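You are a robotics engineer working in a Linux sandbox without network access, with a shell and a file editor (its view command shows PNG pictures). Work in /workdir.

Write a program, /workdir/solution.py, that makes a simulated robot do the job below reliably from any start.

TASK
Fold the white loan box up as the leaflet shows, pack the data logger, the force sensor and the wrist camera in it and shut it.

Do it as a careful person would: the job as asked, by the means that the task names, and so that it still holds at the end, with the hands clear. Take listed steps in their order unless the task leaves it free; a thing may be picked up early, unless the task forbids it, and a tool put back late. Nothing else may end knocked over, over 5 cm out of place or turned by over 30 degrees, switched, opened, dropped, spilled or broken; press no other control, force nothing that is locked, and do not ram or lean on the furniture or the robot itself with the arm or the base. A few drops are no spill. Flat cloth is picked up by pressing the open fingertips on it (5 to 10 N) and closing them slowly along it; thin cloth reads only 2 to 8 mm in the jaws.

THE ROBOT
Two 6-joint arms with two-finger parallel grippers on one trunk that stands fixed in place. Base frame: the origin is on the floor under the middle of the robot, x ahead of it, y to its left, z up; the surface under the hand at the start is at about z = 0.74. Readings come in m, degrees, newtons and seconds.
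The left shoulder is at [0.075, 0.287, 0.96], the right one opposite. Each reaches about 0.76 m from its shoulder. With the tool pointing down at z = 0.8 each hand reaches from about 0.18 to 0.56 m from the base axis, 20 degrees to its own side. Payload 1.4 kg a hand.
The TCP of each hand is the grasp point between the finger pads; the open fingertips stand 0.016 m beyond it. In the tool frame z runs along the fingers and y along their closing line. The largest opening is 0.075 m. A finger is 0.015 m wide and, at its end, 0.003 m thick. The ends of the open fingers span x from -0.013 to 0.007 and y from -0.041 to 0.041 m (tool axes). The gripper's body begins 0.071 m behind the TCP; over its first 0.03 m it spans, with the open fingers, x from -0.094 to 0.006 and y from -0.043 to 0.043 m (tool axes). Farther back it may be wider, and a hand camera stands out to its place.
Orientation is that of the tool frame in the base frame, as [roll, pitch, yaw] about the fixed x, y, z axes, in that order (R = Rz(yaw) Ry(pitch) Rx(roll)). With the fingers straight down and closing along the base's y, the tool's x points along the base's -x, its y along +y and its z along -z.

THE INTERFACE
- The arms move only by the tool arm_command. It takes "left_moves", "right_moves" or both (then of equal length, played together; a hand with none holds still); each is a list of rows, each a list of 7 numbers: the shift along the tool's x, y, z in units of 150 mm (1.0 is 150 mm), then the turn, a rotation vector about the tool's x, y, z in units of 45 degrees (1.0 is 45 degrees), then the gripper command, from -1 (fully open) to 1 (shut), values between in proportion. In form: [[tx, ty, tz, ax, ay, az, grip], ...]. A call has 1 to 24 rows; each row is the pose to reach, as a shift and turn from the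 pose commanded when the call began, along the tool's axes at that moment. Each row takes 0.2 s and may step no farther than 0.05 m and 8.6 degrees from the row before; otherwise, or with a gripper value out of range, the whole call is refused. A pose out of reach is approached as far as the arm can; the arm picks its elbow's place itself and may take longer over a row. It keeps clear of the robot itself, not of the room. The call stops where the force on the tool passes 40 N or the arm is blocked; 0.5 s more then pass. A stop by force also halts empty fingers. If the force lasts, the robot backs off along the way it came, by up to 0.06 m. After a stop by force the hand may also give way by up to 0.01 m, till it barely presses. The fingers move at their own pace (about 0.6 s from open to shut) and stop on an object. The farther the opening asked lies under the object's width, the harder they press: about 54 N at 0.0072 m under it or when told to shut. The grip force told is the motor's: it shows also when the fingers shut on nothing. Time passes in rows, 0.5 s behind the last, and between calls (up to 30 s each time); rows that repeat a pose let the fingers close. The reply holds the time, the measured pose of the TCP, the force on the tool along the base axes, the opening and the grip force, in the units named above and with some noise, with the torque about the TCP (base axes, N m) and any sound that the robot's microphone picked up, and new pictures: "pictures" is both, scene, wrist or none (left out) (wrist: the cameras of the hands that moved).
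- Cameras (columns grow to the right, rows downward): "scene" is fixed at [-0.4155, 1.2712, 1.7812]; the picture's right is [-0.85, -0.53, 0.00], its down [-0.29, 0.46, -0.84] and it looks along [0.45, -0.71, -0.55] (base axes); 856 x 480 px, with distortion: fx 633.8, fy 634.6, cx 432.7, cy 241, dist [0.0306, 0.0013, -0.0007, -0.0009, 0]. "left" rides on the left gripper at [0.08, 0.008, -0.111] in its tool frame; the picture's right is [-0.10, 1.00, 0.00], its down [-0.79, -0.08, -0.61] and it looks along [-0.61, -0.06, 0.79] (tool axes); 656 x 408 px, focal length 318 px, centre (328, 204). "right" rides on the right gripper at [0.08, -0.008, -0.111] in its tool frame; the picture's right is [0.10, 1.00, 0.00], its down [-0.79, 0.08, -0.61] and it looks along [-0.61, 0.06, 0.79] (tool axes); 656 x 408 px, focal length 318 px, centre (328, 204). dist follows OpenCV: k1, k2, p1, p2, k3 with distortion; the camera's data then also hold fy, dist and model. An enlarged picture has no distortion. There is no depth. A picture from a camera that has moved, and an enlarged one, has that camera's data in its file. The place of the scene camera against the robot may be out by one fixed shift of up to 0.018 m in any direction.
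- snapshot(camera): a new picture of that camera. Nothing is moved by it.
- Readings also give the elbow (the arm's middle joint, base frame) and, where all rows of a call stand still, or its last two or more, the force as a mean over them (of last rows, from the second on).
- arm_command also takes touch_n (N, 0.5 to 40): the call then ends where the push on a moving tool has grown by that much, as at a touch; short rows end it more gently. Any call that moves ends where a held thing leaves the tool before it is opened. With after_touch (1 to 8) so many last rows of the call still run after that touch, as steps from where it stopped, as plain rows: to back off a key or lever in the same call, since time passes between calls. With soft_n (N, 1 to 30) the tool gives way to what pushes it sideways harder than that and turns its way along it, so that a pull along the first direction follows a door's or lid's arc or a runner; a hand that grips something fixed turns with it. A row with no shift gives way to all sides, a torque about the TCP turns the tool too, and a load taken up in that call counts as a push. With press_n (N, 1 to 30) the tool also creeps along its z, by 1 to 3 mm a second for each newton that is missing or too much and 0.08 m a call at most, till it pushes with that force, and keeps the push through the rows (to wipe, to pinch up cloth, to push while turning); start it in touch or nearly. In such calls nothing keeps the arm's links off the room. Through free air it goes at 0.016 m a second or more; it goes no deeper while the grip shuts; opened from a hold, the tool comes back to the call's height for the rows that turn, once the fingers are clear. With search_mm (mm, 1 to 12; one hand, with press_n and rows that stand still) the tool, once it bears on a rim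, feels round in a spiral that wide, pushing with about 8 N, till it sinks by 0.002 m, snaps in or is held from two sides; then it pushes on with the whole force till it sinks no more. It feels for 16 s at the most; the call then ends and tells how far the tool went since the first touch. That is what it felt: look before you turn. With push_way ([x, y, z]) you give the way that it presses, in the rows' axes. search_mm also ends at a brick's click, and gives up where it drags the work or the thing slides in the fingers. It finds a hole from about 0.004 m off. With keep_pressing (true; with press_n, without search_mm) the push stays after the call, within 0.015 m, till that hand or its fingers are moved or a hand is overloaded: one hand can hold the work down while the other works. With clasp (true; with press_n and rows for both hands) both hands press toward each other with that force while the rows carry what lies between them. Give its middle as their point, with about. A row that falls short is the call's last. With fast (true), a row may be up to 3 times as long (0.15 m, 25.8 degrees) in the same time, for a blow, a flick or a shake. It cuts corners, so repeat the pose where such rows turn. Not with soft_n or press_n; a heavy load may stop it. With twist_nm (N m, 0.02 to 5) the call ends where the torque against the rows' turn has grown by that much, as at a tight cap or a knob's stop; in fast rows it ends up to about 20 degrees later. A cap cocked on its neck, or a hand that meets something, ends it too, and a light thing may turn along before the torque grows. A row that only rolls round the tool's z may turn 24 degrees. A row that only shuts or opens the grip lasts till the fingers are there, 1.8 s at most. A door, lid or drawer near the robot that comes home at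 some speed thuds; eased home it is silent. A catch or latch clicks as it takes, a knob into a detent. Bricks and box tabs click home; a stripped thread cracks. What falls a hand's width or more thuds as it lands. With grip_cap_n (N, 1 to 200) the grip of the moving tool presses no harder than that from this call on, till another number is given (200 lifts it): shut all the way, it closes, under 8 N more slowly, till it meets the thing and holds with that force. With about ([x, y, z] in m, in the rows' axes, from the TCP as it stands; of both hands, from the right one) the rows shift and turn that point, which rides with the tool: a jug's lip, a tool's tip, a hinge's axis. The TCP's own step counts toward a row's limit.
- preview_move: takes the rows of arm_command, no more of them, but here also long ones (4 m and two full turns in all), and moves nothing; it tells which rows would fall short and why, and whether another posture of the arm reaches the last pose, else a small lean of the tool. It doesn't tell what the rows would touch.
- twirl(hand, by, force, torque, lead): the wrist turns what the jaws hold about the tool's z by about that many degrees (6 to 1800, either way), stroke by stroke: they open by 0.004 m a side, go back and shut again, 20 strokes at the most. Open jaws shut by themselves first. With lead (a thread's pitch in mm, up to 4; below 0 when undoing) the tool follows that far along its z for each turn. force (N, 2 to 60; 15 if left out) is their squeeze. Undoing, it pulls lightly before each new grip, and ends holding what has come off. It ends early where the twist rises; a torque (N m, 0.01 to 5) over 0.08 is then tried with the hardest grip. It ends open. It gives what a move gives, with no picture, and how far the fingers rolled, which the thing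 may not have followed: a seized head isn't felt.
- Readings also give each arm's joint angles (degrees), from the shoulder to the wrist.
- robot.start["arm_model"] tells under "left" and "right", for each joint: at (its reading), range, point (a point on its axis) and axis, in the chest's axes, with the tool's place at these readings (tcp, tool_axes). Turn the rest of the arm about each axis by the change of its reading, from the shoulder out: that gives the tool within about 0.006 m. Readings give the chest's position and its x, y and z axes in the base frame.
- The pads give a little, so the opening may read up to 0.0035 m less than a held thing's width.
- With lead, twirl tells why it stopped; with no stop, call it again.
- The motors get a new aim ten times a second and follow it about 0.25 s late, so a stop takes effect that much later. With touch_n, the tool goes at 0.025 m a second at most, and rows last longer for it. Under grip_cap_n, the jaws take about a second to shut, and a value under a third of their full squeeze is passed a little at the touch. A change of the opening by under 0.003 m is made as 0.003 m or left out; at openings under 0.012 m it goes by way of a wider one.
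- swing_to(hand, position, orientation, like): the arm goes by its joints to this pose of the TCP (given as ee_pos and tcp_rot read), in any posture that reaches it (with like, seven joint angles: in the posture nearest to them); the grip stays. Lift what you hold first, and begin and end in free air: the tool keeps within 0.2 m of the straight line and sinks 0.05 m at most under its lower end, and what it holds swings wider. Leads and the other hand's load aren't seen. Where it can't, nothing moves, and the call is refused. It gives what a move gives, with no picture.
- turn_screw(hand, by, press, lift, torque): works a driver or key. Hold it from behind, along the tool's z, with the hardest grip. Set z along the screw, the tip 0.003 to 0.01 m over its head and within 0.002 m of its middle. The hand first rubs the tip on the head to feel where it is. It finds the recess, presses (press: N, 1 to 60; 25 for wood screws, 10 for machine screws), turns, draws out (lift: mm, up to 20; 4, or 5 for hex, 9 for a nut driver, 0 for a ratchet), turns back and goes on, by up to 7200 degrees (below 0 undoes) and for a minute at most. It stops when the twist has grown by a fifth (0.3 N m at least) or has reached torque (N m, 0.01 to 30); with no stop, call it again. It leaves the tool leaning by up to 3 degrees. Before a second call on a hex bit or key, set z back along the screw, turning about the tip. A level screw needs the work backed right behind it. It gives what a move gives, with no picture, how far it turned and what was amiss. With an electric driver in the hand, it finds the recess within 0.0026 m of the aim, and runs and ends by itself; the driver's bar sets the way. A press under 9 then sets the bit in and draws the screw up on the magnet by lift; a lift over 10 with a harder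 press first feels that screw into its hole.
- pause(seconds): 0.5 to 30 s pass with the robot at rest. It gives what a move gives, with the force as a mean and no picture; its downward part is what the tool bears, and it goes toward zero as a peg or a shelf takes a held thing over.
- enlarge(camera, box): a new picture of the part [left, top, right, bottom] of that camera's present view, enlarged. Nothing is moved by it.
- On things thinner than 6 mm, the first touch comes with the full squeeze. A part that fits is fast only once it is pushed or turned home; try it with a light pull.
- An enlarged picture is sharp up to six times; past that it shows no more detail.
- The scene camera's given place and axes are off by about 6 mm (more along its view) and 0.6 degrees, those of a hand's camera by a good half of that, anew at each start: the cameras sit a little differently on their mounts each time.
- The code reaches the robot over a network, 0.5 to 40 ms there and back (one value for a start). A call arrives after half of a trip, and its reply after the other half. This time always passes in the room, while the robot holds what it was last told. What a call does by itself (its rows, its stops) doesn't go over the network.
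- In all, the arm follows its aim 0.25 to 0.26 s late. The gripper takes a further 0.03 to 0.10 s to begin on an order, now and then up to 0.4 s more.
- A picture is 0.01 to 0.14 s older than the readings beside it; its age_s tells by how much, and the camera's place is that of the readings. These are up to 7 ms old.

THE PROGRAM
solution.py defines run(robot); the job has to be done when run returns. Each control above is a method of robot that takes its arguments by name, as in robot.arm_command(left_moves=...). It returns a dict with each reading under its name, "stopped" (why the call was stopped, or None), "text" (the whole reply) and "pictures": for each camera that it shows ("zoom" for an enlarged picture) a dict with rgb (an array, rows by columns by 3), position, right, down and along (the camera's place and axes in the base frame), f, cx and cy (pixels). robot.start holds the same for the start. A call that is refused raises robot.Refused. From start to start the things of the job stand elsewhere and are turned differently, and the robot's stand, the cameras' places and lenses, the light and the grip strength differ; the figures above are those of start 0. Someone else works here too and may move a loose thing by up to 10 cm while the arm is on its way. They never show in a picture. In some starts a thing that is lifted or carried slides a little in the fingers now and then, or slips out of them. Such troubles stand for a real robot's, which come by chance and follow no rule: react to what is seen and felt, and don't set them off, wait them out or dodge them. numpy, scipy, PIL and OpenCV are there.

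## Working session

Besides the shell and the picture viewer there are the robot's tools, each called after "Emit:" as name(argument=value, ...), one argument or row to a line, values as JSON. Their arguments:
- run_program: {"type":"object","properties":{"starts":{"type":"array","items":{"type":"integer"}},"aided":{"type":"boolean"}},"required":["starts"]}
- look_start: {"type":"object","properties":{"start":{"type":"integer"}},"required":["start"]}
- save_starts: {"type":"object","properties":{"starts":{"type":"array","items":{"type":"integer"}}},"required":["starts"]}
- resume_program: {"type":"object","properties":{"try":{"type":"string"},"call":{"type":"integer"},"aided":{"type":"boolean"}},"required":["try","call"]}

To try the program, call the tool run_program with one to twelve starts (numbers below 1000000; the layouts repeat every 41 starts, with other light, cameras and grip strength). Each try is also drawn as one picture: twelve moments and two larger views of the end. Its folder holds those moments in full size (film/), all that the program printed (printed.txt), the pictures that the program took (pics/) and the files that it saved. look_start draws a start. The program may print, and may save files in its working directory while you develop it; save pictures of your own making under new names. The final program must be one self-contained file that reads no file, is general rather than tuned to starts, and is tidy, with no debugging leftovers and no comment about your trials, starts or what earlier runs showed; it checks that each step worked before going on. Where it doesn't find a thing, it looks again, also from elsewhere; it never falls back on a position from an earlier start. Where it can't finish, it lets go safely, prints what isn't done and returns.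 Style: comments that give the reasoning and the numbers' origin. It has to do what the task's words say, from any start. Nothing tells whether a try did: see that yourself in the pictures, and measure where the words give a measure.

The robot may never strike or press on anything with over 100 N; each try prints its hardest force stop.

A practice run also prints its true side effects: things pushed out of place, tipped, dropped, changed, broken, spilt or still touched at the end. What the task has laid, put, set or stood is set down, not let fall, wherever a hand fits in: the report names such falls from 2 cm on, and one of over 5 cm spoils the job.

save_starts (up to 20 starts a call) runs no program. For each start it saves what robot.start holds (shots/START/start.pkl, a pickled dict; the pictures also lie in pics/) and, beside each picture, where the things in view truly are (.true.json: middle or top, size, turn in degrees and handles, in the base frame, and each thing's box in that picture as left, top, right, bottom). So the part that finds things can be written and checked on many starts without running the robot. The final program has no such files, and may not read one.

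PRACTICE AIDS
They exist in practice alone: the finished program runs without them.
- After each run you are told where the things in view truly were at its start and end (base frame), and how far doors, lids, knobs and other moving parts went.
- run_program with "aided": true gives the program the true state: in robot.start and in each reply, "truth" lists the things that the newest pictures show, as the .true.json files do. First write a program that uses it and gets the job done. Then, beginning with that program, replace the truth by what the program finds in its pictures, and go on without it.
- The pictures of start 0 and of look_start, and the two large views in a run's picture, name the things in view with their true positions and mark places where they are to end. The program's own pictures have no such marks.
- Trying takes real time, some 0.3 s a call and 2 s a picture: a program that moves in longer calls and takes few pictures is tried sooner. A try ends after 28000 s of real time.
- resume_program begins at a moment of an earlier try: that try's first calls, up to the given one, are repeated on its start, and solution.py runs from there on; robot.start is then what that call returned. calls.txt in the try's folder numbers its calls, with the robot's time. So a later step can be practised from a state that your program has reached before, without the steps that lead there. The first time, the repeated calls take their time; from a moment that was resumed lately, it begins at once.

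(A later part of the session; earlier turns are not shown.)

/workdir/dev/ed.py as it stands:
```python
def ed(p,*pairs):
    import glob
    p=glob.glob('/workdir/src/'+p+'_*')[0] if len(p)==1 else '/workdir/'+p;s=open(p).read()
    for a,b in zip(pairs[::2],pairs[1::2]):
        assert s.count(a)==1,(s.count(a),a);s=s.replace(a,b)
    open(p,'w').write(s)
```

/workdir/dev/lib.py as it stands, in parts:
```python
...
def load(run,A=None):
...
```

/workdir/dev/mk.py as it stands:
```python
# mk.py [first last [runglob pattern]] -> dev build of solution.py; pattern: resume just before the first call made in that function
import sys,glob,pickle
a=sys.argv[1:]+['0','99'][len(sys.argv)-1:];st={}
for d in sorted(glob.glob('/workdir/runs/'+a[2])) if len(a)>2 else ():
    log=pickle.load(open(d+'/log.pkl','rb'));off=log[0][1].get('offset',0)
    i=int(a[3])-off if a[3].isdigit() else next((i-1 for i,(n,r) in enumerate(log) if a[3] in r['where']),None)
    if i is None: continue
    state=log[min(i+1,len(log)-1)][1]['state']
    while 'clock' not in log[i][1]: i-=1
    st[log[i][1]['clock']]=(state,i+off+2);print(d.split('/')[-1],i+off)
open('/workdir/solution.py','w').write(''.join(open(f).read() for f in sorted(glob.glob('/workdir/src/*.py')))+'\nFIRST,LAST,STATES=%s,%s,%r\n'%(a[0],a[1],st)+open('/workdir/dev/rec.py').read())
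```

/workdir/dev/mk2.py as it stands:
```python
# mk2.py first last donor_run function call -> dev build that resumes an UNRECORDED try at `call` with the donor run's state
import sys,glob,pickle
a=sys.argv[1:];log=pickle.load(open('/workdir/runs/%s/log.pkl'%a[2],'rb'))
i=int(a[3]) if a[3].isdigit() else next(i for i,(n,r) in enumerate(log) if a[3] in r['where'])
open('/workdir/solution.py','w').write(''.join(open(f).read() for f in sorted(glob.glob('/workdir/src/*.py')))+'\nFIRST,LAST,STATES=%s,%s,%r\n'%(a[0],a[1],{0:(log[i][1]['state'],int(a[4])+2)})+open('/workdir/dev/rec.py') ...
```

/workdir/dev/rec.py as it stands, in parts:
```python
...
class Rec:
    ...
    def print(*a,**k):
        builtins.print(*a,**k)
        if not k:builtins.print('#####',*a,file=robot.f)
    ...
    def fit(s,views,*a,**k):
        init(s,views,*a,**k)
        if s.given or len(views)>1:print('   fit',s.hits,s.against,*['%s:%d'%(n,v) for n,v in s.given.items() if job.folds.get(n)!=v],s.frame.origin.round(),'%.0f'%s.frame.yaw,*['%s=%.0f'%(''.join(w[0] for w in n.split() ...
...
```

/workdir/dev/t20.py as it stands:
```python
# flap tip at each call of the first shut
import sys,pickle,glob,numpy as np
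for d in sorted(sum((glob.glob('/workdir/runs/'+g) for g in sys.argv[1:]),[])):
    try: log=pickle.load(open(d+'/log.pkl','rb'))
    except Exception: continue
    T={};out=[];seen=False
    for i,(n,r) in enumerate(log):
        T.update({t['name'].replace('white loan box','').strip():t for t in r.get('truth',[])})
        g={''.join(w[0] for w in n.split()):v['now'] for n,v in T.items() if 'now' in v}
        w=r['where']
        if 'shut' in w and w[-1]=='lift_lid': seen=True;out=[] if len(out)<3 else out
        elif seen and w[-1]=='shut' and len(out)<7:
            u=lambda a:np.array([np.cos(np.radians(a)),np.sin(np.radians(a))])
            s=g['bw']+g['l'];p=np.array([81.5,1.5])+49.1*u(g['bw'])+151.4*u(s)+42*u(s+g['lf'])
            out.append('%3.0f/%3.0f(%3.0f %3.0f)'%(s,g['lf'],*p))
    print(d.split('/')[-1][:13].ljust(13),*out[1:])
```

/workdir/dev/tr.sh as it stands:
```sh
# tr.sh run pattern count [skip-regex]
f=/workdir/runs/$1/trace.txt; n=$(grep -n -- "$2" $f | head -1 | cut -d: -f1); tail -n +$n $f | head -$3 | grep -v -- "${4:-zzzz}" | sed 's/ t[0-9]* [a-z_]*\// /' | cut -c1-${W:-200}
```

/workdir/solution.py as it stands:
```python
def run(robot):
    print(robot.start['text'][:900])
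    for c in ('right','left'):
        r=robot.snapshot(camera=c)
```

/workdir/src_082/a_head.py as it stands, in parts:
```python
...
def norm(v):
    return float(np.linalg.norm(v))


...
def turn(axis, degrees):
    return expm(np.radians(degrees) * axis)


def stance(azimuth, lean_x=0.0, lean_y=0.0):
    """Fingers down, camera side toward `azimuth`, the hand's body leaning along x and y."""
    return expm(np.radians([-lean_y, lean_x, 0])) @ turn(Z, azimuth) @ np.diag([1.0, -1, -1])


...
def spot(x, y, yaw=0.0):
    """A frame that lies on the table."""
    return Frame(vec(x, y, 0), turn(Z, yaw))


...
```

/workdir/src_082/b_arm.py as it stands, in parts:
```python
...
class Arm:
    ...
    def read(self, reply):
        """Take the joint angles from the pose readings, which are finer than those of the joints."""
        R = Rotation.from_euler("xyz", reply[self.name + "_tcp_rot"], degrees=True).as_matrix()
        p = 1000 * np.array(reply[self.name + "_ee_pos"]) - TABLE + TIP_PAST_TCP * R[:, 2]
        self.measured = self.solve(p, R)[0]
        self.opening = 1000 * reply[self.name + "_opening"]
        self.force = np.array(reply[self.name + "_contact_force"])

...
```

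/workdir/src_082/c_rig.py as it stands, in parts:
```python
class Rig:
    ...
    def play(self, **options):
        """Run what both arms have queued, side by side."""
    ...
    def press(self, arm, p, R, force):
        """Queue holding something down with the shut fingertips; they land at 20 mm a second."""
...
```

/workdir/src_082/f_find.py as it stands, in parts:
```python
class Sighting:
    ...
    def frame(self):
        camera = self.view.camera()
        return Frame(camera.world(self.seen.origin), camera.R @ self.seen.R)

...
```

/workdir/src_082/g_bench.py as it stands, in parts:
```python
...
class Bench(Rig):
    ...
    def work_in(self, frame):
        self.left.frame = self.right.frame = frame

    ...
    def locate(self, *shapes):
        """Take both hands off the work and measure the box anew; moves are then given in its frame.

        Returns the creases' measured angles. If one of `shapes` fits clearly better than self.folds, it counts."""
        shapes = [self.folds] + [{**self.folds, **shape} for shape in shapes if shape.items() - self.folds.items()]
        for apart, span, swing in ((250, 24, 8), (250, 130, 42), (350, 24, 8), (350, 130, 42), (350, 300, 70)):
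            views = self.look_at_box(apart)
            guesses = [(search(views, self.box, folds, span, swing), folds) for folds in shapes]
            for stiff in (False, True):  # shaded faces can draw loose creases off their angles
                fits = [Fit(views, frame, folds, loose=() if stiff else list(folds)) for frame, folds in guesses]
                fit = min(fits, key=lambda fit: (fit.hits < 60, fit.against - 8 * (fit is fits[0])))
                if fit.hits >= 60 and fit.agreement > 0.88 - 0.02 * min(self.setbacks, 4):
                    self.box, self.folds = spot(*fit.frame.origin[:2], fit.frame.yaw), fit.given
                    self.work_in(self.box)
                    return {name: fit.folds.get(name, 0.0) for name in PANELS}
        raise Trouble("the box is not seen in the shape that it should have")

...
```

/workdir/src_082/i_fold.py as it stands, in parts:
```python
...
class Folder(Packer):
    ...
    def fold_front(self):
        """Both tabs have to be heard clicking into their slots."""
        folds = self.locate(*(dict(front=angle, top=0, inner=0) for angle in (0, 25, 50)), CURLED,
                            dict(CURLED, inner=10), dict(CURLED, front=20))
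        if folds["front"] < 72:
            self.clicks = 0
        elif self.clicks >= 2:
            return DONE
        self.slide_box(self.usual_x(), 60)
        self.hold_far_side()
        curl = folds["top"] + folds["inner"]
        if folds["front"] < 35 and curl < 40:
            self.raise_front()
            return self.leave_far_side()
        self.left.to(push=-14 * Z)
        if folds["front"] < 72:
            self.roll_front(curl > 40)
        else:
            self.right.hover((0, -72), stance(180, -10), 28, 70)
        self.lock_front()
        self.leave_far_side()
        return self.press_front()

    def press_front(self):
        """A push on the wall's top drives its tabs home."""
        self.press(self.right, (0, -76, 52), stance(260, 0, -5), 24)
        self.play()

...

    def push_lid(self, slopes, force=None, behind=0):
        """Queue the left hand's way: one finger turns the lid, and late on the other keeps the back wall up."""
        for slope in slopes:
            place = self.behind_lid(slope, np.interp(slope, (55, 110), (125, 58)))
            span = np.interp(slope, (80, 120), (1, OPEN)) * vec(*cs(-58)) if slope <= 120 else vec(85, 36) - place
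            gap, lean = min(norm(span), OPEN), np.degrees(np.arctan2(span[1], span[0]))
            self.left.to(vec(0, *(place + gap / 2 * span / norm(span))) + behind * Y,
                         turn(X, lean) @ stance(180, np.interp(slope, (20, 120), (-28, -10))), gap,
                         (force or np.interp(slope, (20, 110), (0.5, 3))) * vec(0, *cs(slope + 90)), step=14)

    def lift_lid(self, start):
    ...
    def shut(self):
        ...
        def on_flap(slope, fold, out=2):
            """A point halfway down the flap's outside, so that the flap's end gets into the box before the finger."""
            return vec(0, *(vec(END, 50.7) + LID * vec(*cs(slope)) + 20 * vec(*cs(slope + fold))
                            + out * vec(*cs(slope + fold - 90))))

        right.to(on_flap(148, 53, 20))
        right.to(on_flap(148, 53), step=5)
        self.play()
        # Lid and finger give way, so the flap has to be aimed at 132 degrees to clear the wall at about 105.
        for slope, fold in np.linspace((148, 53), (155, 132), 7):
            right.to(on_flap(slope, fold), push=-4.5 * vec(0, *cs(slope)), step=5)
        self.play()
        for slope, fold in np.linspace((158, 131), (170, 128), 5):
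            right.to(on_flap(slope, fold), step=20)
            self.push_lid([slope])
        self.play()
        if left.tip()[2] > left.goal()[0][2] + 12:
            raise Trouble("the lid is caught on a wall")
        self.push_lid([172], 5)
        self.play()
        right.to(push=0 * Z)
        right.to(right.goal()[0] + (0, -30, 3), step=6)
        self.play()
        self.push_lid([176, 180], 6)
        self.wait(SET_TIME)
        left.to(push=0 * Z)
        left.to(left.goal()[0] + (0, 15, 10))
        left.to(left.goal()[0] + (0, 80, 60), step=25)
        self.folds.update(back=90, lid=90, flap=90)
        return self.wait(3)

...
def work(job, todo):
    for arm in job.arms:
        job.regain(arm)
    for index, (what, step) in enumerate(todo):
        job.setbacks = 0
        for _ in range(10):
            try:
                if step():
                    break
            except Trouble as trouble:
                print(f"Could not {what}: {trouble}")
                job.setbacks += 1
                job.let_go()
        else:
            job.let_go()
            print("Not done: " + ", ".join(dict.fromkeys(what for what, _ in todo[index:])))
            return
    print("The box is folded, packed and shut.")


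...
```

```bash
cd /workdir && python3 - <<'E'
exec(open('/workdir/dev/ed.py').read())
ed('g','''                if fit.hits >= 60 and fit.agreement > 0.88 - 0.02 * min(self.setbacks, 4):
                    self.box, self.folds = spot(*fit.frame.origin[:2], fit.frame.yaw), fit.given
                    self.work_in(self.box)
                    return {name: fit.folds.get(name, 0.0) for name in PANELS}
''','''                # The pale floor and the leaflet have white edges against the table, too.
                if (fit.hits >= 60 and fit.agreement > 0.88 - 0.02 * min(self.setbacks, 4)
                        and self.near_edge < fit.frame.origin[0] < self.leaflet):
                    angles = {name: fit.folds.get(name, 0.0) for name in PANELS}
                    self.box = spot(*fit.frame.origin[:2], fit.frame.yaw)
                    self.folds = min(shapes, key=lambda shape: sum(abs(shape.get(name, 0) - angles[name])
                                                                   for name in PANELS))
                    self.work_in(self.box)
                    return angles
''')
ed('i','''    def push_lid(self, slopes, force=None, behind=0):''','''    def push_lid(self, slopes, force=None, behind=0, hold=0):''',
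'''            self.left.to(vec(0, *(place + gap / 2 * span / norm(span))) + behind * Y,
                         turn(X, lean) @ stance(180, np.interp(slope, (20, 120), (-28, -10))), gap,
                         (force or np.interp(slope, (20, 110), (0.5, 3))) * vec(0, *cs(slope + 90)), step=14)
''','''            push = (force or np.interp(slope, (20, 110), (0.5, 3))) * vec(0, *cs(slope + 90)) - hold * Y
            self.left.to(vec(0, *(place + gap / 2 * span / norm(span))) + behind * Y,
                         turn(X, lean) @ stance(180, np.interp(slope, (20, 120), (-28, -10))), gap, push, step=14)
''',
'''        for slope, fold in np.linspace((148, 53), (155, 132), 7):
            right.to(on_flap(slope, fold), push=-4.5 * vec(0, *cs(slope)), step=5)
        self.play()
''','''        # That takes more force than the table's friction bears: the left hand holds against it.
        for slope, fold in np.linspace((148, 53), (155, 132), 7):
            right.to(on_flap(slope, fold), push=-force * vec(0, *cs(slope)), step=5)
        self.push_lid([150], hold=force - 2)
        self.play()
''',
'''            self.push_lid([slope])
''','''            self.push_lid([slope], hold=force - 1)
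''',
'''        self.push_lid([172], 5)
        self.play()
        right.to(push=0 * Z)
''','''        self.push_lid([172], 5, hold=force - 1)
        self.play()
        self.push_lid([172], 5)
        right.to(push=0 * Z)
''',
'''        self.press_front()
        self.press(right, (0, -68, 51), stance(180, 0, -50), 10)
''','''        force = 4.5
        self.press_front()
        self.press(right, (0, -68, 51), stance(180, 0, -50), 10)
''')
E
python3 dev/mk2.py 16 17 083_start300 549 510; sed -i 's/for _ in range(10):/for _ in range(2):/; s/return self.wait(3)/self.wait(3); return self.wait(30)/' solution.py
```

```text
(no output)
```

Emit:
resume_program(
  try="082_start300",
  call=510,
  aided=true,
)

```text
start 300: the program ran to its end; ended at 1055 s after 31 calls; force stops 0; side effects: none; picture: runs/088_start300/film.png
truly, at the start (base frame, m): white loan box middle [0.467, 0.077, 0.741], turned -30.0 degrees; data logger middle [0.575, -0.201, 0.75], turned 58.0 degrees; white loan box inside top [0.468, 0.078, 0.743], turned -30.0 degrees; force sensor middle [0.459, -0.167, 0.75], turned 18.0 degrees; wrist camera middle [0.487, -0.296, 0.75], turned -9.0 degrees; white loan box left front ear middle [0.317, 0.04, 0.741], turned to -0.0 degrees (shut 90.0, open 0.0); white loan box left side middle [0.371, 0.133, 0.741], turned to 0.0 degrees (shut 90.0, open 0.0); white loan box front wall middle [0.413, -0.015, 0.741], turned to -0.0 degrees (shut 90.0, open 0.0); white loan box wall top middle [0.399, -0.039, 0.741], turned to -0.0 degrees (shut 90.0, open 0.0); white loan box left back ear middle [0.425, 0.224, 0.741], turned to 0.0 degrees (shut 90.0, open 0.0); white loan box inner wall middle [0.385, -0.063,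 0.741], turned to 0.0 degrees (shut 90.0, open 0.0); white loan box back wall middle [0.521, 0.168, 0.741], turned to -0.0 degrees (shut 90.0, open 0.0); white loan box right front ear middle [0.508, -0.072, 0.741], turned to -0.0 degrees (shut 90.0, open 0.0); white loan box right side middle [0.563, 0.02, 0.741], turned to 0.0 degrees (shut 90.0, open 0.0); white loan box left lid wing middle [0.487, 0.309, 0.741], turned to 0.0 degrees (shut 90.0, open 0.0); white loan box right back ear middle [0.616, 0.112, 0.741], turned to 0.0 degrees (shut 90.0, open 0.0)
truly, at the end (base frame, m): white loan box wall top middle [0.419, -0.067, 0.791], turned to 90.4 degrees (shut 90.0, open 0.0); white loan box front wall middle [0.419, -0.071, 0.766], turned to 89.4 degrees (shut 90.0, open 0.0); white loan box inner wall middle [0.419, -0.064, 0.766], turned to 88.7 degrees (shut 90.0, open 0.0); white loan box left side middle [0.333, 0.011, 0.766], turned to 89.6 degrees (shut 90.0, open 0.0); white loan box left lid wing middle [0.338, 0.016, 0.768], turned to 90.4 degrees (shut 90.0, open 0.0); white loan box lid middle [0.42, 0.018, 0.787], turned to 94.4 degrees (shut 90.0, open 0.0); white loan box back wall middle [0.42, 0.094, 0.766], turned to 88.0 degrees (shut 90.0, open 0.0); white loan box right side middle [0.506, 0.011, 0.766], turned to 89.6 degrees (shut 90.0, open 0.0)
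truly, parts that move: white loan box left front ear turns from 90 (shut) to 0 (open) degrees: -0 at the start, -0 to -0 on the way, -0 at the end; white loan box left side turns from 90 (shut) to 0 (open) degrees: 0 at the start, 0 to 89.6 on the way, 89.6 at the end; white loan box front wall turns from 90 (shut) to 0 (open) degrees: -0 at the start, -0 to 90.4 on the way, 89.4 at the end; white loan box wall top turns from 90 (shut) to 0 (open) degrees: -0 at the start, -0 to 90.4 on the way, 90.4 at the end; white loan box left back ear turns from 90 (shut) to 0 (open) degrees: 0 at the start, 0 to 90.7 on the way, 90 at the end; white loan box inner wall turns from 90 (shut) to 0 (open) degrees: 0 at the start, 0 to 96.2 on the way, 88.7 at the end; white loan box back wall turns from 90 (shut) to 0 (open) degrees: -0 at the start, -0 to 90.5 on the way, 88 at the end; white loan box right front ear turns from 90 (shut) to 0 (open) degrees: -0 at the start, -0 to -0 on the way, -0 at the end
The box is folded, packed and shut.
```

```bash
cd /workdir; python3 dev/t20.py '088_*'; W=190 dev/tr.sh 088_start300 'lift_lid' 16 | tail -n 14
```

```text
088_start300  147/ 59(-84 114) 152/110(-52  81) 166/123(-52  48) 167/123(-52  45) 175/ 90(-70  23) 182/ 86(-70   2)
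525 lift_lid l[-7 69 66] e[-7 1 -2] F[0 2 3] o74.9 r[-3 -67 46] e[-3 1 -4] F[0 -2 11] o0.0 |[3 1 1] 0/0 bw=90 l=29 rbe=90
526 shut l[-6 58 59] e[-6 -1 -1] F[-1 1 0] o69.1 |[3 1 1] 0/0 l=56
527 shut r[-1 -69 126] e[-1 -1 0] F[1 -1 0] o0.0 |[3 1 1] 0/0
528 shut l[-7 56 58] e[-7 -3 -2] F[0 2 0] o69.1 r[-3 -53 90] e[-3 1 -6] F[0 -3 1] o0.0 |[3 1 1] 0/0 bw=84 l=68 lf=110
529 shut l[-7 48 51] e[-7 -7 1] F[-2 4 3] o65.9 r[-5 -58 52] e[-5 4 -7] F[0 -1 1] o0.0 |[4 0 1] 0/0 bw=90 l=75 lf=123 rlw=88
530 shut l[-7 48 50] e[-7 -7 1] F[-3 5 6] o65.9 |[4 0 1] 0/0
531 shut l[-7 52 43] e[-7 -3 -5] F[-1 0 3] o66.2 r[-4 -93 56] e[-4 -1 -6] F[1 0 -2] o0.0 |[4 1 1] 0/0 bw=87 l=88 lf=90
532 shut l[-7 52 39] e[-7 -2 -6] F[-2 1 4] o63.4 |[4 1 1] 0/0 l=94 lbe=91 lf=86
533 shut |[4 1 1] 0/0
534 shut l[1 150 115] e[1 1 0] F[1 0 -1] o63.0 |[4 1 1] 0/0
535 shut |[4 1 1] 0/0
536 shut |[4 1 1] 0/0
537 look_at_box l[-107 289 203] e[0 -1 3] F[2 0 0] o73.1 r[-102 -208 203] e[3 3 3] F[2 1 1] o74.9 |[4 1 1] 0/0
   fit 318 1 [415.   9.  -0.] -0 fs=95 ns=93 nbe=84 front=108 nw=84 back=88 lid=95
```

```bash
cd /workdir && cat > dev/t23.py <<'E'
# box offset v, back wall, flap at the two stages of the tuck
import sys,pickle,glob,numpy as np
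for d in sorted(sum((glob.glob('/workdir/runs/'+g) for g in sys.argv[1:]),[])):
    try: log=pickle.load(open(d+'/log.pkl','rb'))
    except Exception: continue
    T={};out=[];seen=False
    for i,(n,r) in enumerate(log):
        T.update({t['name'].replace('white loan box','').strip():t for t in r.get('truth',[])})
        g={''.join(w[0] for w in n.split()):v['now'] for n,v in T.items() if 'now' in v}
        w=r['where']
        if 'shut' in w and w[-1]=='lift_lid': seen=True;out=[] if len(out)<3 else out
        elif seen and w[-1]=='shut' and len(out)<6:
            b=r['state']['box'];u=lambda a:np.array([np.cos(np.radians(a)),np.sin(np.radians(a))])
            v=(np.array(T['']['centre'][:2])*1000-b[:2])@u(b[2]+90)
            s=g['bw']+g['l'];p=np.array([81.5,1.5])+49.1*u(g['bw'])+151.4*u(s)+42*u(s+g['lf'])
            out.append('v%3.0f b%2.0f %3.0f/%3.0f(%3.0f %2.0f)'%(v,g['bw'],s,g['lf'],*p))
    if out: print(d.split('/')[-1][:13].ljust(13),out[1][:4],'|',' | '.join(out[2:5]))
E
python3 dev/t23.py '076_*' '077_*' '083_*' '085_*' '088_*' | sort -t'|' -k3
```

```text
088_start300  v  1 | v  1 b84 152/110(-52 81) | v  0 b90 166/123(-52 48) | v  0 b90 167/123(-52 45)
076_start200  v  1 | v  1 b84 151/107(-54 83) | v  1 b86 167/110(-58 43) | v  3 b86 169/107(-60 38)
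083_start307  v -5 | v -2 b84 154/103(-59 77) | v  1 b86 170/104(-62 36) | v  1 b87 170/103(-63 34)
077_start192  v -1 | v  2 b84 154/101(-61 76) | v  2 b86 169/104(-62 37) | v  6 b87 173/ 96(-67 26)
077_start206  v -1 | v  2 b84 152/102(-58 81) | v  3 b86 168/103(-62 39) | v  8 b87 175/ 90(-70 21)
083_start308  v -0 | v  2 b84 150/105(-56 84) | v  3 b86 168/105(-61 39) | v  4 b86 169/103(-62 37)
076_start203  v -0 | v  2 b84 153/106(-57 77) | v  3 b86 170/106(-60 36) | v  4 b87 171/105(-61 33)
077_start168  v -1 | v  3 b84 151/103(-57 84) | v  4 b86 168/107(-60 41) | v  4 b86 169/106(-60 38)
076_start201  v -2 | v  1 b84 152/ 99(-61 81) | v  4 b86 169/ 97(-67 37) | v  7 b87 174/ 91(-70 23)
076_start204  v -0 | v  3 b84 152/102(-59 82) | v  5 b86 169/105(-61 38) | v 10 b87 176/ 90(-70 19)
077_start171  v  1 | v  4 b84 153/ 99(-62 79) | v  5 b86 170/100(-64 36) | v  9 b87 175/ 90(-70 21)
077_start207  v  2 | v  5 b84 151/102(-58 83) | v  6 b86 168/102(-63 39) | v 11 b87 174/ 91(-70 24)
076_start193  v  2 | v  6 b84 151/102(-58 83) | v  6 b86 168/106(-61 41) | v  6 b87 170/105(-61 34)
076_start198  v  2 | v  5 b84 153/ 99(-61 80) | v  6 b86 169/103(-63 38) | v  6 b87 170/102(-63 34)
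077_start183  v -1 | v  1 b84 152/101(-59 82) | v  6 b87 170/ 95(-68 34) | v  8 b87 175/ 90(-70 22)
076_start197  v -2 | v  1 b84 155/ 97(-64 76) | v  6 b87 173/ 91(-70 28) | v  7 b87 176/ 90(-70 19)
077_start205  v -2 | v  4 b84 153/ 96(-63 80) | v  7 b87 172/ 91(-71 31) | v  8 b87 174/ 90(-70 23)
076_start199  v -5 | v -3 b84 152/105(-56 82) | v -1 b86 168/106(-61 39) | v  1 b87 171/102(-63 33)
083_start300  v  4 | v  6 b85 155/ 95(-65 74) | v 10 b87 174/ 91(-70 25) | v 11 b88 179/ 88(-70 11)
085_start300  v  1 | v  6 b84 155/ 97(-64 75) | v 11 b87 173/ 91(-70 26) | v 11 b87 177/ 89(-70 16)
077_start180  v  5 | v  8 b84 152/102(-59 81) | v 12 b87 170/ 97(-67 34) | v 14 b87 174/ 91(-70 24)
076_start194  v 11 | v 14 b84 151/100(-59 84) | v 14 b86 168/103(-63 40) | v 17 b87 172/ 98(-66 29)
077_start208  v  6 | v 11 b84 155/ 97(-64 74) | v 15 b87 173/ 91(-70 27) | v 16 b87 177/ 89(-70 16)
076_start167  v  7 | v 11 b85 156/ 96(-65 73) | v 16 b87 172/ 91(-70 29) | v 17 b87 175/ 90(-70 21)
077_start240  v-75 | v-75 b27 109/ 59( 34 176) | v-102 b19  89/ 59( 95 191) | v-102 b19  86/ 59(103 193)
```

```bash
cd /workdir && python3 - <<'E'
exec(open('/workdir/dev/ed.py').read())
ed('i','''        force = 4.5
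''','',
'''        # Lid and finger give way, so the flap has to be aimed at 132 degrees to clear the wall at about 105.
        # That takes more force than the table's friction bears: the left hand holds against it.
''','''        # Lid and finger give way, so the flap has to be aimed at 132 degrees to clear the wall at about 110.
        # That takes more force than the table's friction bears, so the left hand holds against it.
        force = 4.5 if turned < 80 else 5.5  # a flap that has missed the box once has lost some of its bend
''',
'''hold=force - 2)''','''hold=force - 2.5)''',
'''np.linspace((158, 131), (170, 128), 5)''','''np.linspace((158, 131), (170, 124), 5)''',
'''self.push_lid([slope], hold=force - 1)''','''self.push_lid([slope], hold=force - 2)''',
'''self.push_lid([172], 5, hold=force - 1)''','''self.push_lid([172], 5, hold=force - 3)''')
E
python3 dev/mk.py
```

```text
(no output)
```

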